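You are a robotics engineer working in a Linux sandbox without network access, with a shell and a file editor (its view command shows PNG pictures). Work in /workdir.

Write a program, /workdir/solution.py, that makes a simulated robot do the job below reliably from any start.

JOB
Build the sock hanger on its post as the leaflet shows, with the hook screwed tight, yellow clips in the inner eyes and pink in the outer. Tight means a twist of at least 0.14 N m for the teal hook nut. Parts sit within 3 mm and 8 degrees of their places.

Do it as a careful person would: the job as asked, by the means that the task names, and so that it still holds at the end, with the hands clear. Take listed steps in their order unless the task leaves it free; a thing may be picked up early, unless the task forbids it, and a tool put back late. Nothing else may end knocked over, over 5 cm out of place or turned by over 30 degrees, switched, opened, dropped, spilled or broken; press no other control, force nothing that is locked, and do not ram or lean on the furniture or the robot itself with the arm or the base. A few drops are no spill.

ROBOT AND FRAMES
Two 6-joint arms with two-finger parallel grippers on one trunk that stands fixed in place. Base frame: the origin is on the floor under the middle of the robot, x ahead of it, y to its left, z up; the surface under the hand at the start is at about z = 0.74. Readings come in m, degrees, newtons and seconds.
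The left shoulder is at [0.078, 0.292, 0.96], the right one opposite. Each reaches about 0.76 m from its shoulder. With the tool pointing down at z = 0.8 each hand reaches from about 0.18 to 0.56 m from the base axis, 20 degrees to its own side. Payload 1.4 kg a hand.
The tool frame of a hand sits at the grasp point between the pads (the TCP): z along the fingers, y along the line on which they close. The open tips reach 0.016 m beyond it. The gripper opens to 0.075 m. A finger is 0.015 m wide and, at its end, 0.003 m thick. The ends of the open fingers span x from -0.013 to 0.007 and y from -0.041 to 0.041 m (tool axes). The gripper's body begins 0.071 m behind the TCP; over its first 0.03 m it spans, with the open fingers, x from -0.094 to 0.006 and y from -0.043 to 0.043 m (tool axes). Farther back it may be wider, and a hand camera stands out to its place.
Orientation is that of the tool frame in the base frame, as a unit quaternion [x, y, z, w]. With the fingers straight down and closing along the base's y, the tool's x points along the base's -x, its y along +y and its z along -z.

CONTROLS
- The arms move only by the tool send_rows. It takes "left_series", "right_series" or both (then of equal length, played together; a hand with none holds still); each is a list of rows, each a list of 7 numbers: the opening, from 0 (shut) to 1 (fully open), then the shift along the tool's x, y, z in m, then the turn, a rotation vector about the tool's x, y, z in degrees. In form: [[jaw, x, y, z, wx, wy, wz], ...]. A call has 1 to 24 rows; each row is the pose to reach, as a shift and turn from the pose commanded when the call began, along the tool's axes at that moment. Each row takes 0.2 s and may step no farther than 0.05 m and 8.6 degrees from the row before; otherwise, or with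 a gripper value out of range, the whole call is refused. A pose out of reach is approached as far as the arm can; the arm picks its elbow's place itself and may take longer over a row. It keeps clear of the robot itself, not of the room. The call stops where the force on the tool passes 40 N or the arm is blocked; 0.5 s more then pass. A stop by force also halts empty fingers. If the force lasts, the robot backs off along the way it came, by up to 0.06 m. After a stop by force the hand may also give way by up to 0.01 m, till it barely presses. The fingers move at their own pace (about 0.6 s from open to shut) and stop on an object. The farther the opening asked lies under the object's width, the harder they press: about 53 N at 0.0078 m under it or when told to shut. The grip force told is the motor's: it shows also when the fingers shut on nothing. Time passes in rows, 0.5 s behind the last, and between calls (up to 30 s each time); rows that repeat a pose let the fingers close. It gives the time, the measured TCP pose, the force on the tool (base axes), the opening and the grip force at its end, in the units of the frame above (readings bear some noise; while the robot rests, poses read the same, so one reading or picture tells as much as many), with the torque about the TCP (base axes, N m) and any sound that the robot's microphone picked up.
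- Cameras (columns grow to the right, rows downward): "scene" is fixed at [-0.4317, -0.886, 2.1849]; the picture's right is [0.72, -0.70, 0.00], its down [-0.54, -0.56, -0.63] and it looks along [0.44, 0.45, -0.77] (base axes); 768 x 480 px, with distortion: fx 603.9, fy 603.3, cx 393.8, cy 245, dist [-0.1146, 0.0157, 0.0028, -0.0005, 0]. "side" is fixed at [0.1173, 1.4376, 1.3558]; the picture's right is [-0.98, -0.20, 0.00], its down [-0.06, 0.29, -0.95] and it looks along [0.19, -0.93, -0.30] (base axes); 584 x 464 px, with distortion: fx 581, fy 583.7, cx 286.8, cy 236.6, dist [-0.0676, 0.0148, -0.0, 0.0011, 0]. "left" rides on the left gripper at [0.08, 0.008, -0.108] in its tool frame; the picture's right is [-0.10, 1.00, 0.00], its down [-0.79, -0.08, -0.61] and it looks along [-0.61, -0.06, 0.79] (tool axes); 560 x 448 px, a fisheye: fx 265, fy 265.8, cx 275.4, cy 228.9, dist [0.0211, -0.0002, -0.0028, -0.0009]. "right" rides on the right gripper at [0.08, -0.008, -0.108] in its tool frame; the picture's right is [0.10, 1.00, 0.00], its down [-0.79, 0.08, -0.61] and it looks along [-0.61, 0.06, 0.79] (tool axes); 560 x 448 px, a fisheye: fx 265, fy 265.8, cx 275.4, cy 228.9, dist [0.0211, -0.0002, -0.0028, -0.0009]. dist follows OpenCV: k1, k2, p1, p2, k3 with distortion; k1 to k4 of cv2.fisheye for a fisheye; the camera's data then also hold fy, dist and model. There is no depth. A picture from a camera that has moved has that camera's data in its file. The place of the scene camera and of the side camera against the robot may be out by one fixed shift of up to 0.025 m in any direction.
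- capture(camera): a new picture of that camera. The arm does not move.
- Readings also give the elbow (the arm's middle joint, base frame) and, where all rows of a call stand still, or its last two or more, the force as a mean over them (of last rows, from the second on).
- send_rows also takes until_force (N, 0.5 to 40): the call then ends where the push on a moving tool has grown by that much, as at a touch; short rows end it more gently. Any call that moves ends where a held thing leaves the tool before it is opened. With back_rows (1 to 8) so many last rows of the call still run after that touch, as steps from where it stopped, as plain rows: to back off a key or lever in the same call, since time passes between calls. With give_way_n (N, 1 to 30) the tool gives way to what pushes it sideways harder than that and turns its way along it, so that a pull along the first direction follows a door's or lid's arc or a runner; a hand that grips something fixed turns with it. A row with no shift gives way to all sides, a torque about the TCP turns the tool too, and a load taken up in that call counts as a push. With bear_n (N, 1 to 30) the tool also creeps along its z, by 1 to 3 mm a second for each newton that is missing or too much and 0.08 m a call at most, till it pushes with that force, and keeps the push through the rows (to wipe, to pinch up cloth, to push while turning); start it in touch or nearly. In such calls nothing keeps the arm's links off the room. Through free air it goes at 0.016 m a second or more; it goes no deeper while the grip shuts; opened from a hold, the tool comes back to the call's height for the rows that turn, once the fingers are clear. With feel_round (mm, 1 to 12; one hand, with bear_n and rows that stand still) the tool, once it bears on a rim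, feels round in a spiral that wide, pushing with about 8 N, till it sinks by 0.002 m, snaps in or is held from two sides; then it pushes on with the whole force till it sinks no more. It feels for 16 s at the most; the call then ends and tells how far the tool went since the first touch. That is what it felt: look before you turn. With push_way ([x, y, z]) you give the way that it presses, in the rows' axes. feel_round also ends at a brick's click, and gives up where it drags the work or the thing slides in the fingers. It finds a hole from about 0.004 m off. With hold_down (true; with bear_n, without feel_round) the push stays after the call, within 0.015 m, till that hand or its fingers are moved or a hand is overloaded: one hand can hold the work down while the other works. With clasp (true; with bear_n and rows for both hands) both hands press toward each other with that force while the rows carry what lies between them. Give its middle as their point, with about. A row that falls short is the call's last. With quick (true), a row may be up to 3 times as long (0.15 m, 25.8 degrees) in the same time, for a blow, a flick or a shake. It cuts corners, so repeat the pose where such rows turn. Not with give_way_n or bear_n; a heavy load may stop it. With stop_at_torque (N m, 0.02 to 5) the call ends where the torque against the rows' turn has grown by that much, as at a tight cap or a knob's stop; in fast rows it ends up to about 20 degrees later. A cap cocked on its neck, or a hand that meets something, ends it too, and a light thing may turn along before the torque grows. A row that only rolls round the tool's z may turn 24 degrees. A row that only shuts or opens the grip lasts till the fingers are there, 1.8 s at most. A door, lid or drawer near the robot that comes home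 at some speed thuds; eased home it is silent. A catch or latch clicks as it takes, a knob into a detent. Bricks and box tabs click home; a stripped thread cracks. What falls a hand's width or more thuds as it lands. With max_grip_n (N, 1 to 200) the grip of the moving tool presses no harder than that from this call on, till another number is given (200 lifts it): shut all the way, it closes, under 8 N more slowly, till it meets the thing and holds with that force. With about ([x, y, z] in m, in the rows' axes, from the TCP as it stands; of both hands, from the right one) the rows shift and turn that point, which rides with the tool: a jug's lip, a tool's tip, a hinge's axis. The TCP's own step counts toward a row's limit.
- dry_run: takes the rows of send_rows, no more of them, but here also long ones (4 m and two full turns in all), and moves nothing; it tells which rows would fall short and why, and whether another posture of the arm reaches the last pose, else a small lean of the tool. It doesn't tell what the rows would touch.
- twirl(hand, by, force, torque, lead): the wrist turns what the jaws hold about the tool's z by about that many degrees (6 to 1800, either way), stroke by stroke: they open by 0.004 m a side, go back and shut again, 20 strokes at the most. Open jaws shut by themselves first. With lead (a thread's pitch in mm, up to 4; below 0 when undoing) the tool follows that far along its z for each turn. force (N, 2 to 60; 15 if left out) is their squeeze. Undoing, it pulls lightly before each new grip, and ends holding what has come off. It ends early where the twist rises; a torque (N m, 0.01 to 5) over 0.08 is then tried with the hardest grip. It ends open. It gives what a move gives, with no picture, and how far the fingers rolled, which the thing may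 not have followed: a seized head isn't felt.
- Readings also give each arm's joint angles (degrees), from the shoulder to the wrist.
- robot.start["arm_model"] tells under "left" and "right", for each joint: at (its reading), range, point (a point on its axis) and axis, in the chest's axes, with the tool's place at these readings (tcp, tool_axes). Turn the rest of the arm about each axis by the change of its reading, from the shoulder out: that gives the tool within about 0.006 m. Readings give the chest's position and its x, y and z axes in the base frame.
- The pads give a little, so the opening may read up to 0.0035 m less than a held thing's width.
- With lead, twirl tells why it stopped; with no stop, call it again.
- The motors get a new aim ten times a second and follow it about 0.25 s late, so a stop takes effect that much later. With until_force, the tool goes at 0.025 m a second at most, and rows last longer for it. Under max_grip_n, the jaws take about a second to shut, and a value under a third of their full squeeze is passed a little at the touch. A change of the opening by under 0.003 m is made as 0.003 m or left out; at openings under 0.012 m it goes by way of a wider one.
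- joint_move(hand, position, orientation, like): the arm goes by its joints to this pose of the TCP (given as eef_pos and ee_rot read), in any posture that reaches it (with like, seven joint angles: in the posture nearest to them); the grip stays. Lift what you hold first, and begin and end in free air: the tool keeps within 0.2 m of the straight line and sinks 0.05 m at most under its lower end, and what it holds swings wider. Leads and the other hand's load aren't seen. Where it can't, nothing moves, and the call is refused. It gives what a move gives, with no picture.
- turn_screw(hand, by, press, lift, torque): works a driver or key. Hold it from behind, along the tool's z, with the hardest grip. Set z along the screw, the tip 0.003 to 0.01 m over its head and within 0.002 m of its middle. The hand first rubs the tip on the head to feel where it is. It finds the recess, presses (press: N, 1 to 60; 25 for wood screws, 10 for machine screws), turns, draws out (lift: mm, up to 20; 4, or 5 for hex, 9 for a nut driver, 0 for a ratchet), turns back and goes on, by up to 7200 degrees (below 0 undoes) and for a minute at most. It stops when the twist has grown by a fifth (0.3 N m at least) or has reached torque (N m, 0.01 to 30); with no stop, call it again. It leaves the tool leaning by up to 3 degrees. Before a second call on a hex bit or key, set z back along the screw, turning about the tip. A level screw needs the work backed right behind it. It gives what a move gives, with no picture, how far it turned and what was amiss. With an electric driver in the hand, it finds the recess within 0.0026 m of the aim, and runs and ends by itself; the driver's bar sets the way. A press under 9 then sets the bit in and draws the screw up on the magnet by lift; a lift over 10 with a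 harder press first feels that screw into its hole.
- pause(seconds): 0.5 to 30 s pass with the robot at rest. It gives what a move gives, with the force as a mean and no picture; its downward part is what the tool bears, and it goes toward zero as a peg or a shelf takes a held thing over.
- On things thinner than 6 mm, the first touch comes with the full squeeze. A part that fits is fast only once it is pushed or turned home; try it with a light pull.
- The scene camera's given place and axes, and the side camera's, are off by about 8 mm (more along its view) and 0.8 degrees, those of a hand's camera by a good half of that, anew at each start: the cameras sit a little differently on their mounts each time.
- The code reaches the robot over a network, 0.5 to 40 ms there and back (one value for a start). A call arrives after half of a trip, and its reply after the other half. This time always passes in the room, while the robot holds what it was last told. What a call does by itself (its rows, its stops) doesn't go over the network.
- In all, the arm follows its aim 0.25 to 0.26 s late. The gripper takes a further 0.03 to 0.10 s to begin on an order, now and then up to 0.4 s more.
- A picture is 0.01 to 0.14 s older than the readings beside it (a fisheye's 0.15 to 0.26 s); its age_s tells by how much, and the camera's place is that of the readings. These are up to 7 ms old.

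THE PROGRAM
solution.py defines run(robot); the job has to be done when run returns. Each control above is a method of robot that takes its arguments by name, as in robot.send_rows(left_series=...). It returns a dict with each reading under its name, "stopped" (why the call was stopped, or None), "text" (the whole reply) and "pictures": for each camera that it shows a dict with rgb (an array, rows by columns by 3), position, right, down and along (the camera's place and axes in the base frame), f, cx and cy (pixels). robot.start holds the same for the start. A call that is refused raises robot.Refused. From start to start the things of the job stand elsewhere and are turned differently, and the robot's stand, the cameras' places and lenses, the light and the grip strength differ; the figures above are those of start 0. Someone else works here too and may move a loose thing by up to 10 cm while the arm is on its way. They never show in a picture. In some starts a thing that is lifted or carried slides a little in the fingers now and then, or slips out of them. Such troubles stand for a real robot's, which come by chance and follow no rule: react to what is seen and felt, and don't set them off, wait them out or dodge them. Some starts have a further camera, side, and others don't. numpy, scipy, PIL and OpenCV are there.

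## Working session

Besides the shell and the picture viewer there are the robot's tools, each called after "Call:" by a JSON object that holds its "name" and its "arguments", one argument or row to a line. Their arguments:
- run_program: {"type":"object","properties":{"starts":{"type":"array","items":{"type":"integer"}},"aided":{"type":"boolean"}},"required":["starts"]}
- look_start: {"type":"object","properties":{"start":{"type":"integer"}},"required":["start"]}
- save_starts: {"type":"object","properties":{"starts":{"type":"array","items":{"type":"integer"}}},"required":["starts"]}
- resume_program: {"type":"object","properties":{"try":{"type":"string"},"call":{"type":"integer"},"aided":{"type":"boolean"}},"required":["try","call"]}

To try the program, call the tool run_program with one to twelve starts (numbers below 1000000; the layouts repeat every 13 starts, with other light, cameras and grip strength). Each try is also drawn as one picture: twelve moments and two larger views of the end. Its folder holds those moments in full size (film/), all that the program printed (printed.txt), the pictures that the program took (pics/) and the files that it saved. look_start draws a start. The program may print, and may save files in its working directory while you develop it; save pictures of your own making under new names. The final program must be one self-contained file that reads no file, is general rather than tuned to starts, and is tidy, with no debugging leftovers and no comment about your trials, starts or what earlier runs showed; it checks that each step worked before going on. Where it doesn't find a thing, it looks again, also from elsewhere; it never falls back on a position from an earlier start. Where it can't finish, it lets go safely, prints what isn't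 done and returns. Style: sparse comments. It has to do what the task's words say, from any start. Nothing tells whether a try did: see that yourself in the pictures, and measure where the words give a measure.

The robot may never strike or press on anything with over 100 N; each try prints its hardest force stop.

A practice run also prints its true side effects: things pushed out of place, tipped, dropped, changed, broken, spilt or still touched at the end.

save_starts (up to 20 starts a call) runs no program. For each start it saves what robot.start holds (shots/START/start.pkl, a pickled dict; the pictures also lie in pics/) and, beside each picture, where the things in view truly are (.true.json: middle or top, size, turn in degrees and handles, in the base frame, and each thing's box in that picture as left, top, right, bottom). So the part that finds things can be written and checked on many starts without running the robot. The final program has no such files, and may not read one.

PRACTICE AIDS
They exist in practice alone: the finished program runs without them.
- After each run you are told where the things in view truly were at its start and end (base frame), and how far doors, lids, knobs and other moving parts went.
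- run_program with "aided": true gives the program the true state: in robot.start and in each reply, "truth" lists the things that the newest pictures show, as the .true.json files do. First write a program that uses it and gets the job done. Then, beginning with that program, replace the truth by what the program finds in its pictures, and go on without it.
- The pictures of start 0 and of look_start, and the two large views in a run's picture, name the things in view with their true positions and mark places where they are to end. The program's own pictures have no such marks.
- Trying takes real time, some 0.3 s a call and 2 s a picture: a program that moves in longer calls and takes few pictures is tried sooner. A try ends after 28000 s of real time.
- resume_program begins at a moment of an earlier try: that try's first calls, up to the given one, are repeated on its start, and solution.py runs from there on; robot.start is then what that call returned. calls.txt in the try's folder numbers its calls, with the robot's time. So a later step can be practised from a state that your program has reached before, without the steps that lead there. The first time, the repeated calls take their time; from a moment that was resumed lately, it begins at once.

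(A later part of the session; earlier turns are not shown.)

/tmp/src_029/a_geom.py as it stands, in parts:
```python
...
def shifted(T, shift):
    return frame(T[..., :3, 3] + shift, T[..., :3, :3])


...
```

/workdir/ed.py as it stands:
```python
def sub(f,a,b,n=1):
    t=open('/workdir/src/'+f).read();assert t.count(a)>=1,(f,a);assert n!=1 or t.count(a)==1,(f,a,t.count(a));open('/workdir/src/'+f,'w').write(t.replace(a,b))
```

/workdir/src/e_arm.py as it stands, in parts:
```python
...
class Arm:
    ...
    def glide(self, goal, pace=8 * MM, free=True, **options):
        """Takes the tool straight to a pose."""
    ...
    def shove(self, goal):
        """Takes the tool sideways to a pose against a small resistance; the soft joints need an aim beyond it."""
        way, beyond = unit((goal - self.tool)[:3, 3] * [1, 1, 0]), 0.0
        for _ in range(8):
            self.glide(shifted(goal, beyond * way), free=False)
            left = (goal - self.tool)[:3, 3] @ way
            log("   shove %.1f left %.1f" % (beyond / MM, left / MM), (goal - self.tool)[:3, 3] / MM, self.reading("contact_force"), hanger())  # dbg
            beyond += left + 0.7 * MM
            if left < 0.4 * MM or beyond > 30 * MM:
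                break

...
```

```bash
cd /workdir; grep -E "shove|square|FINAL|STRAIGHT" runs/033_start180/log.txt | cut -c1-170
```

```text
  58 c478 t777 square nut 140 hub 0 arms -1.0 -2.0 -1.5 0.0
 152 c499 t807    shove 0.0 left 4.3 [ 3.2 -2.8  0.3] [-0.2  0.9  0.6] nut 142 hub 2 arms 1.0 -0.5 0.5 2.0
 161 c500 t808    shove 5.0 left 1.3 [ 1.1 -0.7  0.3] [-3.8  1.5  0.3] nut 142 hub 2 arms 1.5 0.0 1.5 2.5
 170 c501 t810    shove 6.9 left -0.2 [-0.2  0.1  0.3] [-2.7  1.2 -0.9] nut 142 hub 2 arms 2.5 0.0 1.5 2.5
 170 c501 t810 square 3.1 [-0.2  0.1  0.7] [-2.7  1.2 -0.9] nut 142 hub 2 arms 2.5 0.0 1.5 2.5
 178 c502 t811    shove 0.0 left 4.5 [-3.1  3.3 -0.9] [ 2.   0.4 -1. ] nut 139 hub 0 arms -0.5 -2.5 -2.0 -0.5
 187 c503 t812    shove 5.2 left -1.8 [ 1.4 -1.1 -1.8] [ 1.5 -0.7 -0.6] nut 137 hub -3 arms -3.1 -5.1 -3.5 -2.5
 187 c503 t812 square -3.1 [-1.3  1.   2.8] [ 1.5 -0.7 -0.6] nut 137 hub -3 arms -3.1 -5.1 -3.5 -2.5
 195 c504 t814    shove 0.0 left 2.7 [ 2.2 -1.7 -0.5] [-6.2  0.4  0. ] nut 139 hub -1 arms -0.5 -3.0 -2.5 -0.5
 203 c505 t815    shove 3.4 left -1.0 [-0.4  1.1  0.5] [-2.2  1.2 -0.3] nut 140 hub 0 arms 0.5 -2.0 -1.5 0.5
 203 c505 t815 square 0.5 [ 0.3 -1.   0.5] [-2.2  1.2 -0.3] nut 140 hub 0 arms 0.5 -2.0 -1.5 0.5
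 211 c506 t816    shove 0.0 left 0.6 [-0.1  0.7  0.6] [3.  0.2 0.1] nut 140 hub 0 arms 0.5 -2.0 -1.5 0.5
 219 c507 t818    shove 1.3 left -0.5 [ 0.9  0.  -0.1] [ 2.6 -0.4 -0.6] nut 140 hub 0 arms 0.5 -2.5 -1.0 0.5
 219 c507 t818 square 0.0 [-0.9  0.   1.1] [ 2.6 -0.4 -0.6] nut 140 hub 0 arms 0.5 -2.5 -1.0 0.5
 316 c530 t847    shove 0.0 left 1.8 [-0.9 -1.6  0.1] [ 3.8  4.  -0.3] nut 141 hub 2 arms 1.5 -0.5 0.5 2.0
 324 c531 t849    shove 2.5 left -0.5 [ 0.9 -0.2 -0.2] [ 2.8  3.6 -0.4] nut 142 hub 2 arms 2.0 -0.5 0.5 2.5
 324 c531 t849 square 3.1 [-0.7  0.3  1.2] [ 2.8  3.6 -0.4] nut 142 hub 2 arms 2.0 -0.5 0.5 2.5
 333 c532 t850    shove 0.0 left 6.8 [5.5 4.1 0.2] [-3.2 -2.2  0.1] nut 140 hub 0 arms 0.0 -1.5 -1.0 0.5
 342 c533 t851    shove 7.5 left 2.2 [2.3 0.8 0.7] [-4.2 -2.6  0.8] nut 138 hub -1 arms -1.0 -3.5 -2.5 -1.5
 352 c534 t853    shove 10.5 left -1.4 [-0.3 -1.8  0.5] [-6.4 -3.4  0.2] nut 137 hub -3 arms -2.5 -5.1 -3.5 -3.1
 352 c534 t853 square -3.1 [-0.3  1.5  0.5] [-6.4 -3.4  0.2] nut 137 hub -3 arms -2.5 -5.1 -3.5 -3.1
 362 c535 t854    shove 0.0 left 2.5 [-1.5 -2.   0.5] [ 3.3  1.8 -0.3] nut 139 hub -1 arms -1.0 -3.5 -2.0 -0.5
 371 c536 t855    shove 3.2 left -1.2 [1.3 0.4 0. ] [ 2.9  2.6 -0.7] nut 140 hub 0 arms 0.5 -2.5 -1.0 0.5
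 371 c536 t855 square 0.5 [-1.2 -0.3  1. ] [ 2.9  2.6 -0.7] nut 140 hub 0 arms 0.5 -2.5 -1.0 0.5
 378 c537 t856    shove 0.0 left 1.3 [ 1.2  0.6 -0.6] [-3.3 -1.9  0.1] nut 140 hub 0 arms 0.5 -2.5 -1.0 0.5
 386 c538 t858    shove 2.0 left 0.5 [ 0.8 -0.3  0.3] [-2.6 -2.1 -0.6] nut 140 hub 0 arms 0.5 -2.5 -1.0 0.5
 395 c539 t859    shove 3.2 left -0.3 [-0.1 -0.3  0.3] [-3.8 -2.6  0.1] nut 140 hub 0 arms 0.5 -2.5 -1.0 0.5
 395 c539 t859 square 0.0 [-0.   0.3  0.8] [-3.8 -2.6  0.1] nut 140 hub 0 arms 0.5 -2.5 -1.0 0.5
 505 c566 t892    shove 0.0 left 6.2 [3.9 4.9 0.8] [-6.5 -0.8 -0.2] nut 142 hub 2 arms 2.0 0.0 1.5 2.0
 515 c567 t893    shove 6.9 left 4.3 [2.7 3.4 0.7] [-4.5 -1.9  0. ] nut 142 hub 2 arms 2.0 0.5 1.5 2.0
 524 c568 t894    shove 12.0 left 1.8 [0.9 1.6 0.7] [-5.2 -2.5  0.4] nut 142 hub 2 arms 2.0 1.0 1.5 2.5
 533 c569 t896    shove 14.4 left -0.4 [-0.6 -0.   0.7] [-3.9 -2.5  0.5] nut 142 hub 2 arms 2.5 1.5 1.5 2.5
 533 c569 t896 square 3.1 [-0.4 -0.4  0.2] [-3.9 -2.5  0.5] nut 142 hub 2 arms 2.5 1.5 1.5 2.5
 542 c570 t897    shove 0.0 left 3.2 [-2.6 -1.9  0.2] [ 4.6  0.6 -0.6] nut 139 hub 0 arms -0.5 -1.5 -1.5 0.0
 551 c571 t898    shove 3.9 left -0.8 [ 0.5  0.7 -0.3] [5.6 1.7 0.9] nut 138 hub -2 arms -2.0 -3.1 -3.1 -1.5
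 551 c571 t898 square -3.1 [-0.1 -0.5  1.4] [5.6 1.7 0.9] nut 138 hub -2 arms -2.0 -3.1 -3.1 -1.5
 560 c572 t900    shove 0.0 left 4.9 [3.3 3.7 1.3] [-5.4 -2.  -0.3] nut 138 hub -1 arms -1.5 -2.0 -2.5 -1.5
 570 c573 t901    shove 5.6 left 0.8 [0.4 0.7 1. ] [-2.8 -1.3  0.3] nut 140 hub 0 arms 0.0 -0.5 -1.0 -0.5
 579 c574 t902    shove 7.2 left -1.1 [-1.  -0.5  0.6] [-5.7 -1.3  0.3] nut 140 hub 0 arms 0.0 0.5 -1.0 0.0
 579 c574 t902 square 0.5 [0.6 0.3 0.4] [-5.7 -1.3  0.3] nut 140 hub 0 arms 0.0 0.5 -1.0 0.0
 588 c575 t904    shove 0.0 left -0.4 [0.3 0.3 0.9] [5.7 0.5 1.2] nut 140 hub 0 arms 0.0 0.0 -1.0 0.0
 588 c575 t904 square 0.0 [-0.4 -0.3  0.1] [5.7 0.5 1.2] nut 140 hub 0 arms 0.0 0.0 -1.0 0.0
 705 c602 t936    shove 0.0 left 4.9 [-3.5  3.5  0.7] [ 4.   1.3 -1. ] nut 141 hub 1 arms 1.5 0.5 0.5 1.5
 714 c603 t937    shove 5.6 left 1.4 [-1.3  0.7 -0.4] [5.1 1.6 0. ] nut 142 hub 2 arms 2.0 1.5 1.5 2.0
 723 c604 t938    shove 7.8 left -0.3 [ 0.1 -0.3 -0.2] [ 4.5  2.  -0.5] nut 142 hub 2 arms 2.0 2.0 2.0 2.0
 723 c604 t938 square 3.1 [0.3 0.2 1.3] [ 4.5  2.  -0.5] nut 142 hub 2 arms 2.0 2.0 2.0 2.0
 732 c605 t940    shove 0.0 left 3.4 [ 2.2 -2.7 -1.8] [-4.8 -1.2 -0.4] nut 139 hub -1 arms -1.0 -1.5 -1.5 -1.0
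 740 c606 t941    shove 4.1 left 2.3 [ 1.5 -1.8 -0.9] [-6.9 -1.8 -0.4] nut 139 hub -1 arms -1.0 -1.5 -1.5 -1.0
 749 c607 t942    shove 7.1 left -0.5 [-0.4  0.3 -0.5] [-5.3 -1.3 -0.2] nut 138 hub -2 arms -2.0 -2.5 -2.5 -2.0
 749 c607 t942 square -3.1 [ 0.2 -0.1  1.5] [-5.3 -1.3 -0.2] nut 138 hub -2 arms -2.0 -2.5 -2.5 -2.0
 757 c608 t943    shove 0.0 left 4.8 [-3.3  3.5  0.2] [ 5.3  2.1 -0.9] nut 138 hub -1 arms -1.5 -2.0 -2.5 -1.5
 766 c609 t945    shove 5.5 left -1.9 [ 1.2 -1.4 -1. ] [ 5.3  2.3 -0.3] nut 141 hub 1 arms 0.5 1.0 0.5 0.5
 766 c609 t945 square 0.5 [-1.   1.5  2. ] [ 5.3  2.3 -0.3] nut 141 hub 1 arms 0.5 1.0 0.5 0.5
 773 c610 t946    shove 0.0 left 1.4 [ 0.8 -1.1 -1.1] [-5.1 -2.  -0.7] nut 141 hub 1 arms 1.0 1.0 0.5 0.5
 781 c611 t947    shove 2.1 left 0.6 [ 0.4 -0.5 -1.6] [-5.  -1.  -0.3] nut 141 hub 1 arms 1.0 0.5 0.5 0.5
 789 c612 t949    shove 3.4 left -0.8 [-0.6  0.5 -1.7] [-3.  -0.2  0.7] nut 140 hub 1 arms 0.5 0.5 -0.5 0.5
 789 c612 t949 square 0.0 [ 0.6 -0.6  2.7] [-3.  -0.2  0.7] nut 140 hub 1 arms 0.5 0.5 -0.5 0.5
 843 c628 t975 FINAL nut 140 hub 1 arms 0.5 0.5 -0.5 0.5 [np.float64(0.7), np.float64(0.0), np.float64(2.5), np.float64(1.9)]
```

```bash
cd /workdir; python3 - <<'E'
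from ed import sub
sub('e_arm.py','''        for _ in range(8):
            self.glide(shifted(goal, beyond * way), free=False)''','''        for _ in range(10):
            self.glide(shifted(goal, beyond * way), free=False)''')
sub('e_arm.py','''            beyond += left + 0.7 * MM
            if left < 0.4 * MM or beyond > 30 * MM:''','''            beyond += max(0.8 * left, MM)
            if left < 0.5 * MM or beyond > 30 * MM:''')
E
cat src/g_plan.py
```

```text
from f_world import *


# ---------------------------------------------------------------- planning

BACK = placed(0, 0, -30)
TOUCHING = 2.5 * MM


def surface(shape, count, keep=lambda points: points[:, 0] < 9):
    cloud = np.random.default_rng(0).uniform(shape.low, shape.high, (150000, 3))
    cloud = np.concatenate([shape.edges[:, 0], cloud[abs(shape.distance(cloud) + 0.4 * MM) < 0.4 * MM][:4000]])
    return thinned(cloud[keep(cloud)], count)


def hand_points():
    """Rows of a point on the hand, the side of the finger that it rides on, and the room that it needs."""
    camera = Shape([box(BLACK, (-20, 20), (-28, 28), (-36, 4), placed(80, 0, -108) @ spin(EY, -37 * DEG)),
                    box(BLACK, (10, 80), (-25, 25), (-150, -112))])
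    body = Shape([box(BLACK, (-94, 7), (-43, 43), (-110, -71)), box(BLACK, (-90, 7), (-22, 22), (-71, -55)),
                  box(BLACK, (-84, 0), (-42, 42), (-270, -110))])
    groups = [(surface(camera, 70), 0, 7), (surface(body, 200, lambda p: p[:, 2] > -0.112), 0, 2),
              (surface(body, 50, lambda p: p[:, 2] < -0.112), 0, 10)]
    z = np.arange(-71, 16, 1.5)
    _, front, pad, _, outer = (np.interp(z, FINGER[::-1, 0], column[::-1]) for column in FINGER.T)
    ridges = np.r_[np.c_[front, pad + 2, z][z < -9], np.c_[7.5 + 0 * z, outer, z][z < -9][::2]] * MM
    lip = np.c_[front, pad, z][z > -9] * MM
    for side, finger in FINGERS.items():
        groups += [(surface(finger, 60, lambda p: p[:, 2] > -0.01), side, 0), (lip * [1, side, 1], side, 0),
                   (surface(finger, 60, lambda p: p[:, 2] < -0.01), side, 3), (ridges * [1, side, 1], side, 3)]
    return np.array([[*point, side, room * MM] for points, side, room in groups for point in points])


HAND = hand_points()
TIPS = HAND[HAND[:, 2] > 11 * MM]
HAND_CORNERS = HAND[np.unique((HAND[:, :3] @ Rotation.random(300, 0).as_matrix()[:, 0].T).argmax(0))]


def hand_cloud(width, points=HAND):
    return points[:, :3] + np.asarray(width)[..., None, None] / 2 * points[:, 3:4] * EY


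class Grasps:
    """Ways to hold a kind of part: the tool's pose in the part's frame, the width there, and a cost."""

    DEPTHS = [(0, 2, 0.0), (1, 7, 0.2), (2, 10, 0.7), (3, 12.5, 1.5)]
    SPARES = [(14, 0), (7, 1)]

    def __init__(self, kind, pinches):
        rows = []
        for pinch, width, cost, swings in pinches:
            pinch = pinch @ spin(EY, math.pi - np.radians(swings))
            for x, z, shallow in self.DEPTHS[:3 if width > 20 and kind is not DISC else 4]:
                rows += [(pose, width * MM, (width + spare) * MM, cost + shallow + tight) for pose in pinch @ placed(-x, 0, -z)
                         for spare, tight in self.SPARES[:2 if kind in CLIPS else 1]]
        poses, widths, openings, costs = map(np.array, zip(*rows))

        def room(x, z, width):
            points = apply(poses @ placed(x, 0, z), hand_cloud(width))
            return kind.shape.distance(points.reshape(-1, 3)).reshape(len(poses), -1).min(1) / MM

        fits = (room(0, 0, widths) > -1.6) & np.all([room(0, z, openings) > 1.5 for z in (0, -15, -30)], axis=0)
        costs += 2.0 * (np.minimum(room(-2, 1, widths), room(2, 1, widths)) < (-0.7 if kind is ARM else -1.6))
        self.poses, self.widths, self.openings, self.costs = poses[fits], widths[fits], openings[fits], costs[fits]


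ABOVE, AROUND, SIDES = np.arange(-60, 61, 10), np.arange(-180, 180, 10), np.r_[-140:-39:20, 40:141:20]
PINCHES = {
    ARM: [(placed(x, 0, 5, turn), 14, cost, ABOVE) for turn in (0, math.pi) for x, cost in ((22, 0.2), (28, 0), (80, 1), (86, 1))],
    DISC: [(placed(0, 0, z), 57, cost, ABOVE) for z, cost in ((4, 0), (6, 1))],
    NUT: [(placed(0, 0, 9) @ turn, 27.6, 0.5, AROUND) for turn in turns(24)]
    + [(placed(0, 0, RING_HEIGHT + RING - 4) @ turn, 7, 0, ABOVE) for turn in turns(2)]
    + [(placed(0, 0, RING_HEIGHT, math.pi / 2) @ turn, 46.8, 2, AROUND) for turn in turns(2)]
    + [(placed(0, 0, RING_HEIGHT, math.pi / 2) @ spin(EX, angle * DEG) @ placed(0, RING, 0) @ turn, 8, 3, SIDES)
       for angle in range(-30, 181, 30) for turn in turns(2)],
    **{kind: [(placed(0, 0, z, math.pi / 2), width, cost, AROUND) for z, width, cost in ((7, 21.2, 0), (-27, 11, 2), (-47, 10, 3))]
       + [(placed(0, 0, z, math.pi / 2), 21.2, cost, ABOVE) for z, cost in ((9, 0), (10.5, 0.7))] for kind in CLIPS}}
GRASPS = {kind: Grasps(kind, pinches) for kind, pinches in PINCHES.items()}
LAST_RESORTS = {
    ARM: [(placed(x, 0, 5) @ spin(EX, turn), width, 1) for x in (0, 10, 40, 70, 98)
          for turn, width in ((0, 14), (math.pi / 2, 10), (math.pi, 14), (-math.pi / 2, 10))]
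    + [(placed(x, 0, 5) @ turn, 26, 2) for x in (INNER_EYE, OUTER_EYE) for turn in turns(2)],
    DISC: [(placed(18, 0, 4) @ spin(EX, turn), 8, 2) for turn in (math.pi / 2, -math.pi / 2)],
    NUT: [],
    **{kind: [(placed(0, 0, z), 13.5 + z / 12, 1) for z in range(-56, -15, 4)]
       + [(placed(0, 0, z), width, 0.5) for z, width in ((-6, 16.4), (3, 21.2), (10, 21.2))] for kind in CLIPS}}
ODD_PINCHES = {kind: [pinch[:3] for pinch in PINCHES[kind] + LAST_RESORTS[kind]] for kind in KINDS}


class Station:
    """A place for a part: its poses that come to the same, the way out, and the heights at which it has to go in."""

    def __init__(self, kind, pose, slide=np.zeros(3), cost=0.0, any_turn=False, entries=(), host=None):
        self.offset, self.cost, self.entries, self.host = pose, cost, entries, host
        pose = self.pose
        upright = abs(pose[2, 2]) > 0.6
        if kind.round and not upright:
            level = frame(pose[:3, 3], along(pose[:3, 2], np.cross(EZ, pose[:3, 2])))
            self.poses = level @ kind.symmetries[[0, 1, 11, 12, 13, 23]]
        else:
            self.poses = pose @ (turns(24) if any_turn else kind.symmetries)
        self.slide = slide
        self.rise = slide + (72 if kind in CLIPS and upright else 28) * MM * EZ

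    @property
    def pose(self):
        return self.host.face_up @ self.offset if self.host else self.offset


def stance_cost(arm, tools):
    """Low for a hand that points down with its joints well inside their limits."""
    read, true = arm.calibration.rough_joints(tools), arm.calibration.bent_joints(tools)
    room = np.minimum(slack(read), slack(true, TRUE_LIMITS)) / DEG
    cost = np.where(room > 2, (np.maximum(14 - room, 0) / 10) ** 2 + 2 * (1 + tools[..., 2, 2]), np.inf)
    cost += (np.maximum(50 - np.minimum(read[..., 2], true[..., 2] + 12 * DEG) / DEG, 0) / 18) ** 2
    near = np.isfinite(cost) & (tools[..., 0, 3] - arm.calibration.shoulder[0, 3] < 0.3)
    cost[near] += room_cost((trunk_room(forward(arm.hand, read[near])) - 4 * MM) / 3.5)
    return cost


def room_cost(room):
    return np.where(room > 0.6 * MM, 1.5 * (np.maximum(6 - room / MM, 0) / 5) ** 2, np.inf)


def squeeze_cost(room):
    return (np.maximum(3.5 - room / MM, 0) / 1.5) ** 2


def minimise(judge, bounds, count, tries, rng, kept=20):
    """Tries random numbers, then ones ever nearer to the best; judge gives their costs and a result."""
    low, high, scale = np.transpose(bounds)
    numbers = rng.uniform(low, high, (count, len(low)))
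    for scatter in (8, 6, 4, 2, 1):
        best = numbers[np.argsort(judge(numbers)[0])[:kept]]
        jitter = rng.normal(size=(tries, len(low))) * scatter * scale
        numbers = np.clip(np.r_[best, best[rng.integers(kept, size=tries)] + jitter], low, high)
    return judge(numbers)[1]


def spurned_cost(arm, tools, spurned):
    """Steers away from grasps that have failed."""
    return sum(3 * ((abs(tools - tool)[:, :3, :3].max((1, 2)) < 0.3) & (np.linalg.norm((tools - tool)[:, :3, 3], axis=1) < 15 * MM))
               for other, tool in spurned if other is arm)


Step = namedtuple("Step", "arm tool hold width opening way_out target cost")


class Planner:
    STEP_COST = 5

    def __init__(self, world, arms):
        self.world, self.arms, self.spurned = world, arms, []

    def room(self, tools, width, without=None, far=8 * MM, points=HAND):
        distances = self.world.distance(apply(tools, hand_cloud(width, points)), without, far + 10 * MM)
        return np.minimum((distances - points[:, 4]).min(-1), far)

    def part_room(self, part, poses, far=15 * MM):
        return self.world.distance(apply(poses, part.kind.skin), part, far).min(-1)

    def exits(self, part):
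        """Straight up if that is free; otherwise slides out from under what covers the part."""
        kind = part.kind
        straight = Station(kind, part.pose)
        least = min(self.part_room(part, part.pose), 0) - 0.7 * MM

        def free(station):
            way = np.concatenate([np.linspace(0 * EZ, station.slide, 8), np.linspace(station.slide, station.slide + 84 * MM * EZ, 13)])
            room = self.part_room(part, shifted(part.pose, way))
            return room.min() > least and room[-10:].min() > 3 * MM

        if apart(kind, np.concatenate([kind.stows, PLACES[kind]]), part.pose).min() < 8 * MM or free(straight):
            return [straight]
        found = []
        for way in turns(16)[:, :3, 0]:
            slides = (Station(kind, part.pose, (length * way + 2 * EZ) * MM, length / 40) for length in range(15, 110, 15))
            found += itertools.islice(filter(free, slides), 1)
        return found or [straight]

    def vacant(self, part, poses):
        rivals = CLIPS if part.kind in CLIPS else [part.kind]
        others = np.array([p.centre for p in self.world.parts if p is not part and p.kind in rivals] + [np.zeros(3)])
        return [i for i, pose in enumerate(poses) if np.linalg.norm(others - apply(pose, part.kind.centre), axis=1).min() > 22 * MM]

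    def stows(self, part):
        """Free places in the racks, on the rails and on the pegs; those near a part that lies loose cost more."""
        kind = part.kind
        entries = {ARM: (), DISC: (8,), NUT: (11,)}.get(kind, ENTRIES[kind])
        lying = np.array([p.centre for p in self.world.parts if p is not part and p.centre[2] < 0.775] + [np.zeros(3)])
        poses = kind.stows[self.vacant(part, kind.stows)]
        crowding = np.exp(-(np.linalg.norm(poses[:, None, :3, 3] - lying, axis=-1) / 0.09) ** 2).sum(1) * (kind in CLIPS)
        return [Station(kind, pose, cost=4 * cost, any_turn=kind is NUT, entries=entries) for pose, cost in zip(poses, crowding)
                if kind is not ARM or self.part_room(part, shifted(pose, 4 * MM * EZ)) > 3 * MM]

    def rests(self, part):
        """Free spots on the mat."""
        kind = part.kind
        lying = kind.rests[:1] if kind.round else kind.rests
        lying = (turns(1 if kind is DISC else 12)[:, None] @ lying).reshape(-1, 4, 4)
        lying = shifted(lying, -apply(lying, kind.centre[None])[:, 0] * [1, 1, 0])
        poses = np.concatenate([placed(x, y, MAT_TOP) @ lying for x in range(-125, 90, 50) for y in range(-140, 380, 65)])
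        skin = apply(poses, kind.skin[:70])
        on_mat = on_board(skin, -5 * MM).all(1)
        poses, skin = poses[on_mat], skin[on_mat]
        skin[..., 2] = np.maximum(skin[..., 2], (MAT_TOP + 9) * MM)
        free = np.ones(len(poses), bool)
        for lift in np.arange(0, 76, 15) * MM:
            free &= self.world.distance(skin + lift * EZ, part, 10 * MM).min(1) > 8 * MM
        return [Station(kind, pose, cost=0.5) for pose in poses[free]]

    def visit_room(self, part, tools, widths, openings, slides, rises):
        """Room round the open hand as it comes in, and round the shut one on the part's way out."""
        stages = [(tools @ placed(0, 0, -back), openings) for back in (0, 8, 18, 30)]
        stages += [(shifted(tools, slides + (rises - slides) * share), widths) for share in np.arange(7) / 6]
        stages += [(shifted(tools, slides * share), widths) for share in np.arange(5) / 5 if np.any(slides)]
        room = np.full(len(tools), np.inf)
        for poses, width in stages:
            left = room > -2 * MM
            room[left] = np.minimum(room[left], self.room(poses[left], (width + 0 * left)[left], part))
        return room

    def visit_cost(self, arm, tools, rises):
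        return (stance_cost(arm, tools) + stance_cost(arm, shifted(tools, rises))
                + stance_cost(arm, tools @ BACK)) / 3

    def first_step(self, part, goals):
        """The first move of the cheapest chain of grasps that brings a part to one of the goals, or None."""
        exits = self.exits(part)
        step = self.cheapest(part, exits, goals, [])
        if step is None or step.cost > 2.4 * self.STEP_COST:
            stops = [s for s in self.stows(part) + self.rests(part) if apart(part.kind, s.pose, part.pose) > 10 * MM]
            step = self.cheapest(part, exits, goals, stops) or step
        return step

    def cheapest(self, part, exits, goals, stops):
        """Shortest path over visits (a station, a hand and a grasp); only promising ones are checked for room."""
        grasps, stations = GRASPS[part.kind], exits + goals + stops
        count = len(grasps.poses)
        visits = []
        for s, station in enumerate(stations):
            rows = (station.poses[:, None, 2:3] @ grasps.poses)[:, :, 0]
            heights = np.einsum("vgi,gpi->vgp", rows[..., :3], hand_cloud(grasps.openings, HAND_CORNERS))
            floor = (MAT_TOP if station.pose[2, 3] > 0.757 or s >= len(exits) else TABLE_TOP) * MM
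            room = (heights - HAND_CORNERS[:, 4]).min(-1) + rows[..., 3] - floor
            v, g = np.nonzero((room > 0.6 * MM) & (rows[..., 2] < 0.1))
            tools, room = station.poses[v] @ grasps.poses[g], room[v, g]
            if station.pose[2, 2] > 0.6:
                room[tools[:, 2, 3] < station.pose[2, 3]] = 0
            if station.entries or s < len(exits):
                for width in (grasps.widths[g], grasps.openings[g]):
                    left = room > 0.6 * MM
                    room[left] = np.minimum(room[left], self.room(tools[left], width[left], part, 6 * MM, TIPS))
            visits.append([column[room > 0.6 * MM] for column in (np.full(len(g), s), g, tools, room)])
        place, grasp, tools, room = map(np.concatenate, zip(*visits))
        slides, rises, extra = (np.array([getattr(s, name) for s in stations])[place] for name in ("slide", "rise", "cost"))
        base = np.array([self.visit_cost(arm, tools, rises) + extra + spurned_cost(arm, tools, self.spurned) for arm in self.arms])
        hand, visit = np.nonzero(np.isfinite(base))
        base, grip, at = base[hand, visit], hand * count + grasp[visit], place[visit]
        grip_cost = np.tile(grasps.costs, 2) + self.STEP_COST
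        checked = np.zeros(len(room), bool)

        def least(index, values, size):
            result = np.full(size, np.inf)
            np.minimum.at(result, index, values)
            return result

        def spread_from(first, last, cost):
            resting_cost = np.full(len(stations), np.inf)
            for _ in range(3):
                resting_cost[first:last] = 0
                holding_cost = least(grip, resting_cost[at] + cost, 2 * count)
                resting_cost = least(at, (holding_cost + grip_cost)[grip] + cost, len(stations))
            resting_cost[first:last] = 0
            return resting_cost, holding_cost

        def through(cost):
            come, come_held = spread_from(0, len(exits), cost)
            go, go_held = spread_from(len(exits), len(exits) + len(goals), cost)
            cost = cost + grip_cost[grip]
            return cost + come[at] + go_held[grip], cost + come_held[grip] + go[at], go

        for _ in range(60):
            cost = base + room_cost(room[visit])
            total = np.minimum(*through(cost)[:2])
            known = np.where(checked[visit], cost, np.inf)
            picks, _, go = through(known)
            picks = np.where(at < len(exits), picks, np.inf)
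            if picks.min(initial=np.inf) <= total.min(initial=np.inf) + 0.3:
                break
            total[checked[visit]] = np.inf
            batch = np.argsort(total)[:120]
            batch = np.unique(visit[batch[np.isfinite(total[batch])]])
            room[batch] = self.visit_room(part, tools[batch], grasps.widths[grasp[batch]], grasps.openings[grasp[batch]],
                                          slides[batch], rises[batch])
            checked[batch] = True
        if not np.isfinite(picks).any():
            return None
        pick = picks.argmin()
        put = np.where((grip == grip[pick]) & (at >= len(exits)), known + go[at], np.inf).argmin()
        g, source = grasp[visit[pick]], stations[at[pick]]
        way_out = [np.r_[shift, 0, 0, 0] for shift in (source.slide, source.rise) if shift.any()]
        tool = tools[visit[pick]]
        hold = inv(tool) @ part.pose if part.kind in CLIPS else inv(grasps.poses[g])
        return Step(self.arms[hand[pick]], tool, hold, grasps.widths[g], grasps.openings[g], way_out, stations[at[put]], picks[pick])

    def odd_pinches(self, part, numbers, most=3000):
        """Costs and steps for pinches given by their number, spin, swing, skew, depth and play."""
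        choice, spins, swings, skews, depths, plays = numbers.T
        places, widths, costs = (np.array(column)[choice.astype(int)] for column in zip(*ODD_PINCHES[part.kind]))
        pads = part.pose @ spin(EZ, spins * part.kind.round) @ places @ spin(EY, swings)
        swivels = frame(pads[:, :3, 3]) @ spin(EZ, skews) @ frame(-pads[:, :3, 3])
        floor = np.where(on_board(pads[:, :3, 3], 10 * MM), MAT_TOP, TABLE_TOP) * MM
        tips = swivels @ pads
        tips[:, 2, 3] = np.maximum(tips[:, 2, 3], floor + 4.5 * MM)
        tips = tips @ placed(-1.5, 0, -16)
        heights = apply(tips, hand_cloud(widths * MM / np.cos(skews) + plays, HAND_CORNERS))[..., 2] - HAND_CORNERS[:, 4]
        depths = np.minimum((heights.min(1) - floor - 0.5 * MM) / np.maximum(-tips[:, 2, 2], 0.1), depths)
        tools = tips @ frame(np.outer(depths, EZ))
        holds = inv(tools) @ swivels @ part.pose
        stances = np.array([stance_cost(arm, tools) + spurned_cost(arm, tools, self.spurned) for arm in self.arms])
        costs = (costs + stances.min(0) + (skews / (22 * DEG)) ** 2 + (pads[:, 2, 1] / 0.3) ** 2
                 + (np.maximum(7 - depths / MM, 0) / 3) ** 2 + ((10 - plays / MM) / 4) ** 2)
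        k = np.nonzero(np.isfinite(costs) & (pads[:, 2, 2] < -0.25) & (abs(pads[:, 2, 1]) < 0.55) & (depths > 2 * MM))[0][:most]
        x, y, z = np.moveaxis(apply(inv(tools[k]) @ part.pose, part.kind.skin) / MM, -1, 0)
        between = (z < 18) & (x < 9.5) & (x > np.interp(-z, -FINGER[:, 0], FINGER[:, 1]) - 2.5)
        low, high = np.where(between, y, 0).min(1) * MM, np.where(between, y, 0).max(1) * MM
        tools[k] = tools[k] @ frame(np.outer((low + high) / 2, EY))
        openings, room = plays.copy(), np.full(len(tools), -np.inf)
        openings[k] += high - low
        shanks = HAND[HAND[:, 2] < 8 * MM]
        room[k] = np.min([self.room(tools[k], openings[k], part, points=shanks),
                          self.room(tools[k], widths[k] * MM, part, points=shanks[::4]),
                          self.room(tools[k], openings[k], part, points=TIPS) + 4 * MM], axis=0)
        costs = np.where(openings < OPENING, costs + squeeze_cost(room), np.inf)
        best = costs.argmin()
        return costs, Step(self.arms[stances[:, best].argmin()], tools[best], holds[best], widths[best] * MM, openings[best],
                           None, None, costs[best])

    def odd_step(self, part):
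        """A step that only brings a part out into the open, for where no proper grasp has room; or None."""
        steps = []
        for askew in (10, 30, 50, 65) * 3:
            bounds = [(0, len(ODD_PINCHES[part.kind]) - 0.1, 0.1), (-9, 9, DEG), (-9, 9, DEG), (-askew * DEG, askew * DEG, DEG),
                      (3 * MM, 12 * MM, 0.3 * MM), (4.5 * MM, 10 * MM, 0.3 * MM)]
            step = minimise(lambda numbers: self.odd_pinches(part, numbers), bounds, 50000, 400, self.world.rng)
            room = self.room(step.tool @ frame(np.outer(np.arange(0, -33, -4) * MM, EZ)), step.opening, part).min()
            if room > -TOUCHING and step.cost + stance_cost(step.arm, step.tool @ BACK) < min([99] + [s.cost for s in steps]):
                bounds = [(4 * MM, 30 * MM, MM)] + [(0, 1, 0.03)] * 2 + [(-0.07, 0.07, 1.5 * MM)] * 2 + [(-0.35, 0.35, 0.7 * DEG)] * 3
                steps += filter(None, [minimise(lambda numbers: self.ways_out(part, step, numbers), bounds, 400, 80, self.world.rng)])
                log("odd", desc(step.tool), "%.1f room %.1f" % (step.cost, room / MM), [round(s.cost, 1) for s in steps])  # dbg
            if steps and askew == 65:
                break
        return min(steps, key=lambda step: step.cost, default=None)

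    def ways_out(self, part, step, numbers):
        """Costs of ways that lift a part a little, draw it aside and raise it; and the step with the best, if that is clear."""
        lifts, leans, aside = numbers[:, :1], numbers[:, 1:3], np.insert(numbers[:, 3:], 2, 0, axis=1)
        ups = np.r_[EZ, 0, 0, 0] - leans[..., None] * np.r_[EZ + step.tool[:3, 2], 0, 0, 0]
        corners = np.cumsum(np.stack([lifts * ups[:, 0], aside, 0.08 * ups[:, 1]], axis=1), axis=1)
        shares = np.array([np.interp(np.r_[-0.5:1.01:0.25, 1.1:2:0.13], range(-1, 3), row) for row in np.eye(4)[1:]]).T
        tools = nudged(step.tool, (shares @ corners).reshape(-1, 6)).reshape(len(numbers), -1, 4, 4)
        costs = stance_cost(step.arm, tools).mean(1) + np.linalg.norm(aside * [25, 25, 0, 3, 3, 2], axis=1)
        k = np.isfinite(costs)
        leeway = np.where(np.arange(len(shares)) < 4, 2 * MM - min(self.part_room(part, step.tool @ step.hold), 0), 0)
        rooms = np.full((2, len(numbers)), -np.inf)
        rooms[0, k] = (self.part_room(part, tools[k] @ step.hold) + leeway).min(1)
        rooms[1, k] = self.room(tools[k], step.width, part, points=HAND[::2]).min(1)
        costs += squeeze_cost(rooms).sum(0) / 2 + leeway[0] / (2 * MM)
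        best = costs.argmin()
        clear = rooms[:, best].min() > -TOUCHING
        return costs, step._replace(way_out=list(corners[best]), cost=step.cost + costs[best]) if clear else None

    def landing(self, arm, count=20000):
        """A tool pose that lays the held part on a free spot of the mat, as flat as the hold allows; or None."""
        part, rng = arm.held, self.world.rng
        tools = tool_pose(rng.uniform([-0.14, -0.17, 0], [0.1, 0.38, 0], (count, 3)), rng.uniform(-2.4, 2.4, count),
                          rng.uniform(-0.6, 1.3, count), rng.normal(0, 0.25, count))
        skin = apply(tools @ arm.hold, part.kind.skin[:80])
        hand = apply(tools, hand_cloud(arm.opening, HAND_CORNERS))[..., 2] - HAND_CORNERS[:, 4]
        rise = (MAT_TOP + 1.5) * MM - np.minimum(skin[..., 2].min(1), hand.min(1))
        tools[:, 2, 3] += rise
        poses = tools @ arm.hold
        centres = apply(poses, part.kind.centre[None])[:, 0]
        outward = unit((centres - arm.calibration.shoulder[:3, 3]) * [1, 1, 0])
        cost = self.visit_cost(arm, tools, 40 * MM * EZ) + centres[:, 2] / (2 * MM) + (poses[:, :3, 2] * outward).sum(1)
        cost += np.linalg.norm(centres - part.centre, axis=1) / 0.15
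        cost[~on_board(skin, -10 * MM).all(1)] = np.inf
        best = np.argsort(cost)[:min(400, np.isfinite(cost).sum())]
        flat = skin[best, :30] * [1, 1, 0]
        near = [self.world.distance(flat + (MAT_TOP + height) * MM * EZ, part, height * MM).min(1) / MM for height in (10, 45)]
        cost = cost[best] + np.where(near[0] > 8, (45 - near[1]) / 8, np.inf)
        best, cost = best[np.argsort(cost)[:40]], np.sort(cost)[:40]
        cost += room_cost(self.visit_room(part, tools[best], arm.width, arm.opening, np.zeros(3), 40 * MM * EZ))
        return tools[best[cost.argmin()]] if np.isfinite(cost).any() else None

    def best_pose(self, arm, station):
        """Of a station's poses, the one that suits the way the part is held; None if none does."""
        part = arm.held
        poses = station.pose @ turns(72) if part.kind.round else station.poses
        tools = poses @ inv(arm.hold)
        cost = self.visit_cost(arm, tools, station.rise)
        best = np.argsort(cost)[:min(40, np.isfinite(cost).sum())]
        if not len(best):
            return None
        tools = shifted(tools[best], 2 * MM * EZ)
        cost = cost[best] + room_cost(self.visit_room(part, tools, arm.width, arm.opening, station.slide, station.rise) + MM)
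        return poses[best[cost.argmin()]] if np.isfinite(cost.min()) else None

    def path_room(self, arm, joints):
        tools = arm.calibration.tool(arm.q, arm.way) @ inv(forward(arm.hand, arm.q + arm.calibration.state[6:12]))
        tools = tools @ forward(arm.hand, joints + arm.calibration.state[6:12])
        room = self.room(tools, arm.width, arm.held, 14 * MM)
        room = np.minimum(room, trunk_room(forward(arm.hand, joints)))
        return np.minimum(room, self.part_room(arm.held, tools @ arm.hold)) if arm.held else room

    def route(self, arm, goal):
        """Corners of a path among the joints that keeps the hand and its load clear, or None."""
        rng, ends = self.world.rng, np.array([arm.q, goal])
        rooms, spots = self.path_room(arm, ends), forward(arm.hand, ends)[:, :3, 3]

        def moved(q, shift):
            return arm.calibration.bounded(inverse(arm.hand, shifted(forward(arm.hand, q), np.asarray(shift) * MM)))

        def clear(corners):
            joints = np.concatenate([np.linspace(a, b, 2 + int(np.linalg.norm((b - a) * [0.5, 0.5, 0.4, 0.25, 0.2, 0.1]) / (8 * MM)))
                                     for a, b in zip(corners, corners[1:])])
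            gone = np.linalg.norm(forward(arm.hand, joints)[:, None, :3, 3] - spots, axis=-1)
            need = np.minimum((rooms - 1.5 * MM + gone * margin / 60).min(1), margin * MM)
            return all((self.path_room(arm, joints[i::3]) > need[i::3]).all() for i in range(min(3, len(joints))))

        def climbs(q):
            ways = [[q, moved(q, height * EZ)] for height in (25, 50, 80, 120, 180)]
            for aside in rng.normal([0, 0, 10], [35, 35, 10], (tries, 3)):
                ways.append([q, moved(q, aside), moved(q, aside + rng.normal([-10, 0, 130], [25, 25, 40]))])
            return [[q]] + list(itertools.islice(filter(clear, ways), 8))

        for margin, tries in ((12, 0), (12, 40), (5, 100)):
            if clear(ends):
                return [goal]
            paths = [first + last[::-1] for first, last in itertools.product(climbs(arm.q), climbs(goal))]
            for path in sorted(paths, key=lambda path: np.linalg.norm(np.diff(path, axis=0), axis=1).sum()):
                if clear(path):
                    return path[1:]
        return None

    def lowered(self, arm):
        """The tool's pose straight below, where the hand or its load is about to touch."""
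        tools = shifted(arm.tool, np.outer(np.arange(0, -200, -2) * MM, EZ))
        room = np.minimum(self.room(tools, arm.opening, arm.held), self.part_room(arm.held, tools @ arm.hold))
        return tools[np.argmax(room < min(room[0] - 0.5 * MM, MM))]

    def viewpoint(self, arms, points, before, lowest, reach=0.22):
        """An arm and its joints for a clear view of the points, from another side than the views before."""
        rng, middle, count = self.world.rng, points.mean(0), 1500
        options = []
        for arm in arms:
            tools = tool_pose(np.zeros(3), rng.uniform(-2, 2, count), rng.uniform(-0.4, 0.9, count), rng.normal(0, 0.3, count))
            cameras = tools @ arm.mount
            sight = cameras[:, :3, :3] @ unit(np.array([0, -0.3, 1]))
            distance = reach * rng.uniform(0.85, 1.7, count)
            eyes = middle - sight * distance[:, None]
            tools[:, :3, 3] = eyes - cameras[:, :3, 3]
            cost = stance_cost(arm, tools) + 3 * distance / reach + 8 * np.maximum(sight[:, 2] + 0.7, 0)
            cost[tools[:, 2, 3] < lowest] = np.inf
            for view in before:
                cost += 6 * np.exp((sight @ unit(middle - view.pose[:3, 3]) - 1) / 0.08)
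            best = np.argsort(cost)[:min(50, np.isfinite(cost).sum())]
            scene = Scene(self.world.items())
            for i in best[self.room(tools[best], OPENING, far=25 * MM) > 20 * MM] if len(best) else ():
                seen = scene.cast(eyes[i], unit(points - eyes[i]))[0] > np.linalg.norm(points - eyes[i], axis=1) - 3 * MM
                options.append((cost[i] - 5 * seen.mean(), arm, tools[i]))
        _, arm, tool = min(options, key=lambda option: option[0], default=(0, None, None))
        return arm, arm and arm.calibration.joints(tool, arm.way)
```

```bash
cd /workdir; cat src/f_world.py
```

```text
from e_arm import *


# ---------------------------------------------------------------- where things are

def floor_spots(xs, ys):
    """Points of the fixed things, as seen from far above, and their colours."""
    eye = 10 * EZ
    rays = unit(np.array([(x, y, MAT_TOP) for x in xs for y in ys]) * MM - eye)
    depth, colour, _ = Scene(FIXED).cast(eye, rays)
    return eye + rays * np.where(colour == ROOM, -(eye[2] - TABLE_TOP * MM) / rays[:, 2], depth)[:, None], colour


def find_mount(views):
    """The camera's pose on the hand, from the outline of the fingers at several openings."""
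    def trace(pose, span):
        for view in views:
            view.pose = pose
        return [Outline(view, Scene(gripper_items(np.eye(4), view.width)), [0, 1], span) for view in views]

    return align(trace, views[0].mount, spread(3.5, 0.25), -1, spans=(30, 6, 3, 3))


def rough_camera(view, cover, rng):
    """The camera pose from which floor, table and mat lie as the picture shows them."""
    spots, colour = floor_spots(np.arange(-295, 180, 30), np.arange(-570, 571, 30))
    expected = [np.select([colour == WOOD, colour == ROOM], [1, floor], mat) for floor, mat in ((0, 0.4), (0.3, 0))]
    shown = (view.render([])[0] > 0.3).astype(np.float32)
    rgb = unclipped(view.rgb)
    warmth = rgb @ ([1, 1, -2] / np.percentile(rgb[shown > 0], 40, axis=0))
    images = [np.float32(np.clip(warmth, *np.percentile(warmth[shown > 0], [10, 92]))), view.rgb[..., 0]]

    def score(poses, blur):
        pixels = view.pixels(apply(inv(poses), spots))
        weight = view.sample(pixels, shown) * view.inside(pixels) + 1e-6
        total = 0
        for image, model in zip(images, expected):
            pair = [view.sample(pixels, cv2.GaussianBlur(image, (0, 0), blur)), model + 0 * weight]
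            pair = [v - np.average(v, axis=1, weights=weight)[:, None] for v in pair]
            sums = [(weight * pair[i] * pair[j]).sum(1) for i, j in ((0, 1), (0, 0), (1, 1))]
            total = total + sums[0] / np.sqrt(sums[1] * sums[2] + 1e-9)
        steps = np.c_[(poses - view.pose)[:, :3, 3], rotvec(poses[:, :3, :3] @ view.pose[:3, :3].T)]
        return total * weight.mean(1) ** 0.3 - 0.02 * (steps @ np.linalg.inv(cover) * steps).sum(1)

    poses = nudged(view.pose, rng.multivariate_normal(np.zeros(6), cover, 3000))
    return anneal(score, poses, [(25, 2, 6), (15, 1.5, 5), (10, 1, 4), (6, 0.7, 3), (4, 0.4, 2)], rng, tries=600)[0][0]


LEVEL, FREE = np.array([1, 1, 0, 0, 0, 1]), np.ones(6)


def doubt(kind, pose, shift, turn):
    """Covariance of a part's pose; a round one may have any turn about its own axis."""
    own = np.r_[0, 0, 0, pose[:3, 2]] * 35 * DEG * kind.round
    return spread(shift, turn) + np.outer(own, own)


def apart(kind, first, second):
    """How far two poses of a part differ, at the worst of its points."""
    points = kind.core[:6] * ([0, 0, 1] if kind.round else [1, 0, 0] if kind is ARM else 1)
    points = points + ARM_THICK / 2 * MM * EZ * (kind is ARM)
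    return np.linalg.norm(apply(first - second, points), axis=-1).max(-1)


def supported(kind, pose, cover):
    """Raises a fitted pose that is sunk into a seat or the mat, the way in which the fit is least sure."""
    seats = np.concatenate([kind.stows, PLACES[kind][:4 * (kind is not NUT)]])
    middles, middle = apply(seats, kind.centre[None])[:, 0], apply(pose, kind.centre)
    seated = np.linalg.norm(middles - middle, axis=1) < 8 * MM
    point = middle if seated.any() else min(apply(pose, kind.skin), key=lambda point: point[2])
    floor = middles[seated][0, 2] if seated.any() else (MAT_TOP if on_board(point, -5 * MM) else TABLE_TOP) * MM
    height = lever(point - pose[:3, 3])[2]
    return nudged(pose, cover @ height / (height @ cover @ height) * np.clip(floor - point[2], 0, 4 * MM))


class Part:
    def __init__(self, kind, pose, cover):
        self.kind, self.pose, self.cover = kind, pose, cover

    @property
    def item(self):
        return self.kind.shape, self.pose

    @property
    def face_up(self):
        return max(self.pose @ self.kind.symmetries, key=lambda pose: pose[2, 2])

    @property
    def centre(self):
        return apply(self.pose, self.kind.centre)


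class Evidence:
    """The pixels of a colour in one picture that no known thing accounts for."""

    def __init__(self, world, view, colour, without):
        self.view = view
        depth, painted, _ = view.render(world.items(without))
        rows, columns = np.nonzero(view.mask(colour))
        shown = np.zeros(depth.shape, np.uint8)
        shown[rows, columns] = 1
        foreign = (painted == ROOM) | (depth == 0) | (cv2.dilate(np.uint8(painted == colour), np.ones((7, 7))) > 0)
        foreign[rows, columns] |= world.from_leaflet(view.on_level(np.column_stack([columns, rows]), TABLE_TOP * MM)) < -8 * MM
        self.spare = cv2.morphologyEx(shown * ~foreign, cv2.MORPH_OPEN, np.ones((2, 2)))
        self.outside = cv2.distanceTransform(1 - self.spare, cv2.DIST_L2, 3)
        unclear = np.where(shown, foreign, view.possible(colour))
        self.depth = np.float32(np.where(unclear, 0, np.minimum(depth, 9)))

    def score(self, points, blur):
        view = self.view
        pixels = view.project(points)
        value = np.maximum(1 - view.sample(pixels, self.outside) / blur, -1)
        seen = np.linalg.norm(points - view.pose[:3, 3], axis=-1) < view.sample(pixels, self.depth) + 4 * MM
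        return np.where(seen & view.inside(pixels), value, 0).mean(1)

    def tally(self, kind, pose):
        """Of the pixels that the part would cover: how many show its colour, and how many clearly don't."""
        view = self.view
        corners = view.project(apply(pose, kind.skin))
        low, high = np.maximum(corners.min(0), 0).astype(int), np.minimum(corners.max(0) + 1, self.depth.shape[::-1]).astype(int)
        x, y = (a.ravel() for a in np.meshgrid(np.arange(low[0], high[0]), np.arange(low[1], high[1])))
        depth, colour, _ = Scene([(kind.shape, pose)]).cast(view.pose[:3, 3], view.rays(np.column_stack([x, y])))
        outside = self.outside[y, x][(depth < self.depth[y, x] + 2 * MM) & (colour == kind.colour)]
        return np.array([(outside == 0).sum(), (outside > 1.5).sum()])

    def guesses(self, kind, count, tumbled, rng):
        """Poses that put some point of the part on a spare pixel."""
        pixels = np.argwhere(self.spare)[:, ::-1]
        if len(pixels) < 10:
            return np.zeros((0, 4, 4))
        poses = spin(EZ, rng.uniform(0, 2 * math.pi, count)) @ kind.rests[rng.integers(len(kind.rests), size=count)]
        floor = rng.choice([TABLE_TOP, MAT_TOP, MAT_TOP, RAIL_TOP if kind is ARM else MAT_TOP], count)
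        if tumbled:
            poses[::2, :3, :3] = Rotation.random(len(poses[::2]), rng).as_matrix()
            floor = TABLE_TOP + 100 * rng.random(count) ** 2
        anchors = np.einsum("nij,nj->ni", poses[:, :3, :3], kind.core[rng.integers(len(kind.core), size=count)])
        heights = floor * MM + poses[:, 2, 3] + anchors[:, 2]
        poses[:, :3, 3] = self.view.on_level(pixels[rng.integers(len(pixels), size=count)], heights[:, None]) - anchors
        return poses


class World:
    """The parts that were found, and how far back the table is known to be bare, in the board's frame."""

    BACK = np.stack(np.meshgrid(np.arange(175, 300, 5), np.arange(-500, 501, 20), TABLE_TOP), -1)[:, :, 0] * MM

    def __init__(self):
        self.parts, self.rng = [], np.random.default_rng(0)
        self.bare = np.zeros(self.BACK.shape[:2], bool)
        self.foot = self.BACK[:, 0, 0]

    def of(self, kind):
        return [part for part in self.parts if part.kind is kind]

    def missing(self, kind):
        return kind.count - len(self.of(kind))

    def items(self, without=None):
        return FIXED + [part.item for part in self.parts if part is not without]

    def scene(self, view, first=(), without=None):
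        return Scene(list(first) + self.items(without) + gripper_items(view.tool, view.width))

    def note_table(self, view):
        pixels = view.project(self.BACK)
        plain = cv2.erode(np.float32(view.mask(WOOD) | view.mask(TEAL)), np.ones((2, 2)))
        self.bare |= view.inside(pixels) & (view.sample(pixels, plain) > 0.4)
        clear = np.cumprod(self.bare, axis=1).sum(1)
        self.foot = self.BACK[0, 0, 0] + 5 * MM * minimum_filter1d(clear, 5)

    def from_leaflet(self, points):
        """Distance from the leaflet, which leans back from where the bare table ends."""
        return np.interp(points[..., 1], self.BACK[:, 0, 1], self.foot) + 0.3 * (points[..., 2] - TABLE_TOP * MM) - points[..., 0]

    def distance(self, points, without=None, far=15 * MM):
        """Signed distance of points from all things, up to a limit."""
        flat = points.reshape(-1, 3)
        result = np.minimum(np.minimum(self.from_leaflet(flat), flat[:, 1] - AIRER), far)
        for shape, T in self.items(without):
            corners = apply(T, list(itertools.product(*zip(shape.low, shape.high))))
            near = within(flat, corners.min(0) - far, corners.max(0) + far)
            result[near] = np.minimum(result[near], shape.distance(apply(inv(T), flat[near]), far))
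        return result.reshape(points.shape[:-1])

    def place_camera(self, view, prior, cover, held=None, **options):
        """Fits the camera's pose to the outline of the board and the hub."""
        hold = held and inv(view.pose) @ held.pose

        def trace(pose, span):
            view.pose = pose
            if held:
                held.pose = pose @ hold
            return [Outline(view, self.scene(view), [0, 1], span)]

        return align(trace, prior, cover, -1, **options)

    def fit(self, kind, views, prior, cover, without=None, **options):
        """Fits a part's pose to its outline."""
        def trace(pose, span):
            return [Outline(view, self.scene(view, [(kind.shape, pose)], without), [0], span, 300) for view in views]

        return align(trace, prior, cover, **options)

    def absence(self, kind, views, pose, without):
        """The share of a part's visible surface at which the pictures clearly show something else."""
        wrong, total = 0, 10
        for view in views:
            pixels = view.project(apply(pose, np.concatenate([kind.core, (kind.core + kind.core[::-1]) / 2, kind.skin])))
            pixels = pixels[view.inside(pixels)]
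            _, colour, owner = self.scene(view, [(kind.shape, pose)], without).cast(view.pose[:3, 3], view.rays(pixels))
            x, y = pixels[(owner == 0) & (colour == kind.colour)].round().astype(int).T
            possible = cv2.dilate(np.uint8(view.possible(kind.colour)), np.ones((5, 5)))
            wrong, total = wrong + (possible[y, x] == 0).sum(), total + len(x)
        return wrong / total

    def search(self, kind, views, without=None):
        """The best fit of one more part of this kind to pictures from several sides, or None."""
        evidence = [Evidence(self, view, kind.colour, without) for view in views]

        def score(poses, blur):
            points = apply(poses, kind.core)
            sunk = np.maximum(TABLE_TOP * MM - points[..., 2].min(1), 0) / (15 * MM)
            return sum(e.score(points, blur) - sunk for e in evidence) - 9 * ~on_table(poses[:, :3, 3])

        def trials():
            seats = np.concatenate([kind.stows, PLACES[kind]])
            yield from ((pose, 1.5, 1.5, 1.15) for pose in seats[score(seats, 3) > 0.15])
            for freedom, shift, turn, favour in ((LEVEL, (3, 3, 0.8), (2, 2, 6), 1.0), (FREE, 3, 6, 0.85)):
                poses = np.concatenate([e.guesses(kind, 5000 // len(views), freedom is FREE, self.rng) for e in evidence])
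                poses = poses[np.argsort(-score(poses, 5))[:400]] if len(poses) else poses
                for _ in range(3):
                    if len(poses):
                        near = apart(kind, poses, poses[0]) < 25 * MM
                        found, values = anneal(score, poses[near], [(6, 10, 5), (4, 7, 3), (2.5, 4, 2), (1.5, 3, 1.5), (1, 1, 1)],
                                               self.rng, 20, 300, freedom)
                        poses = poses[~near]
                        twins = [found[0]] + ([found[0] @ LOOKALIKES[kind]] if kind in LOOKALIKES else [])
                        yield from ((pose, shift, turn, favour) for pose in twins if values[0] > 0.2)

        best, most = None, 0
        for pose, shift, turn, favour in trials():
            fit = self.fit(kind, views, pose, doubt(kind, pose, shift, turn), without, spans=(9, 6, 3))
            shown, missing = sum(e.tally(kind, fit.pose) for e in evidence)
            if favour > 1 and fit.share > 0.75 and fit.count > 50 and shown > 100 + 20 * missing and apart(kind, pose, fit.pose) < 3 * MM:
                return fit
            room = self.distance(apply(fit.pose, kind.skin), without).min()
            value = (shown - 2 * missing) * favour * math.sqrt(fit.share) * (1 if favour > 1 or abs(room) < 3 * MM else 0.7)
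            if value > most and shown > 100 and fit.share > 0.5 and fit.count > 25:
                best, most = fit, value
        return best


def on_table(points):
    return (points[:, 0] > -0.24) & (points[:, 0] < 0.3) & (abs(points[:, 1]) < 0.53)


def on_board(points, margin):
    return (abs(points[..., 0] + 0.02) < 0.15 + margin) & (abs(points[..., 1]) < 0.41 + margin)
```

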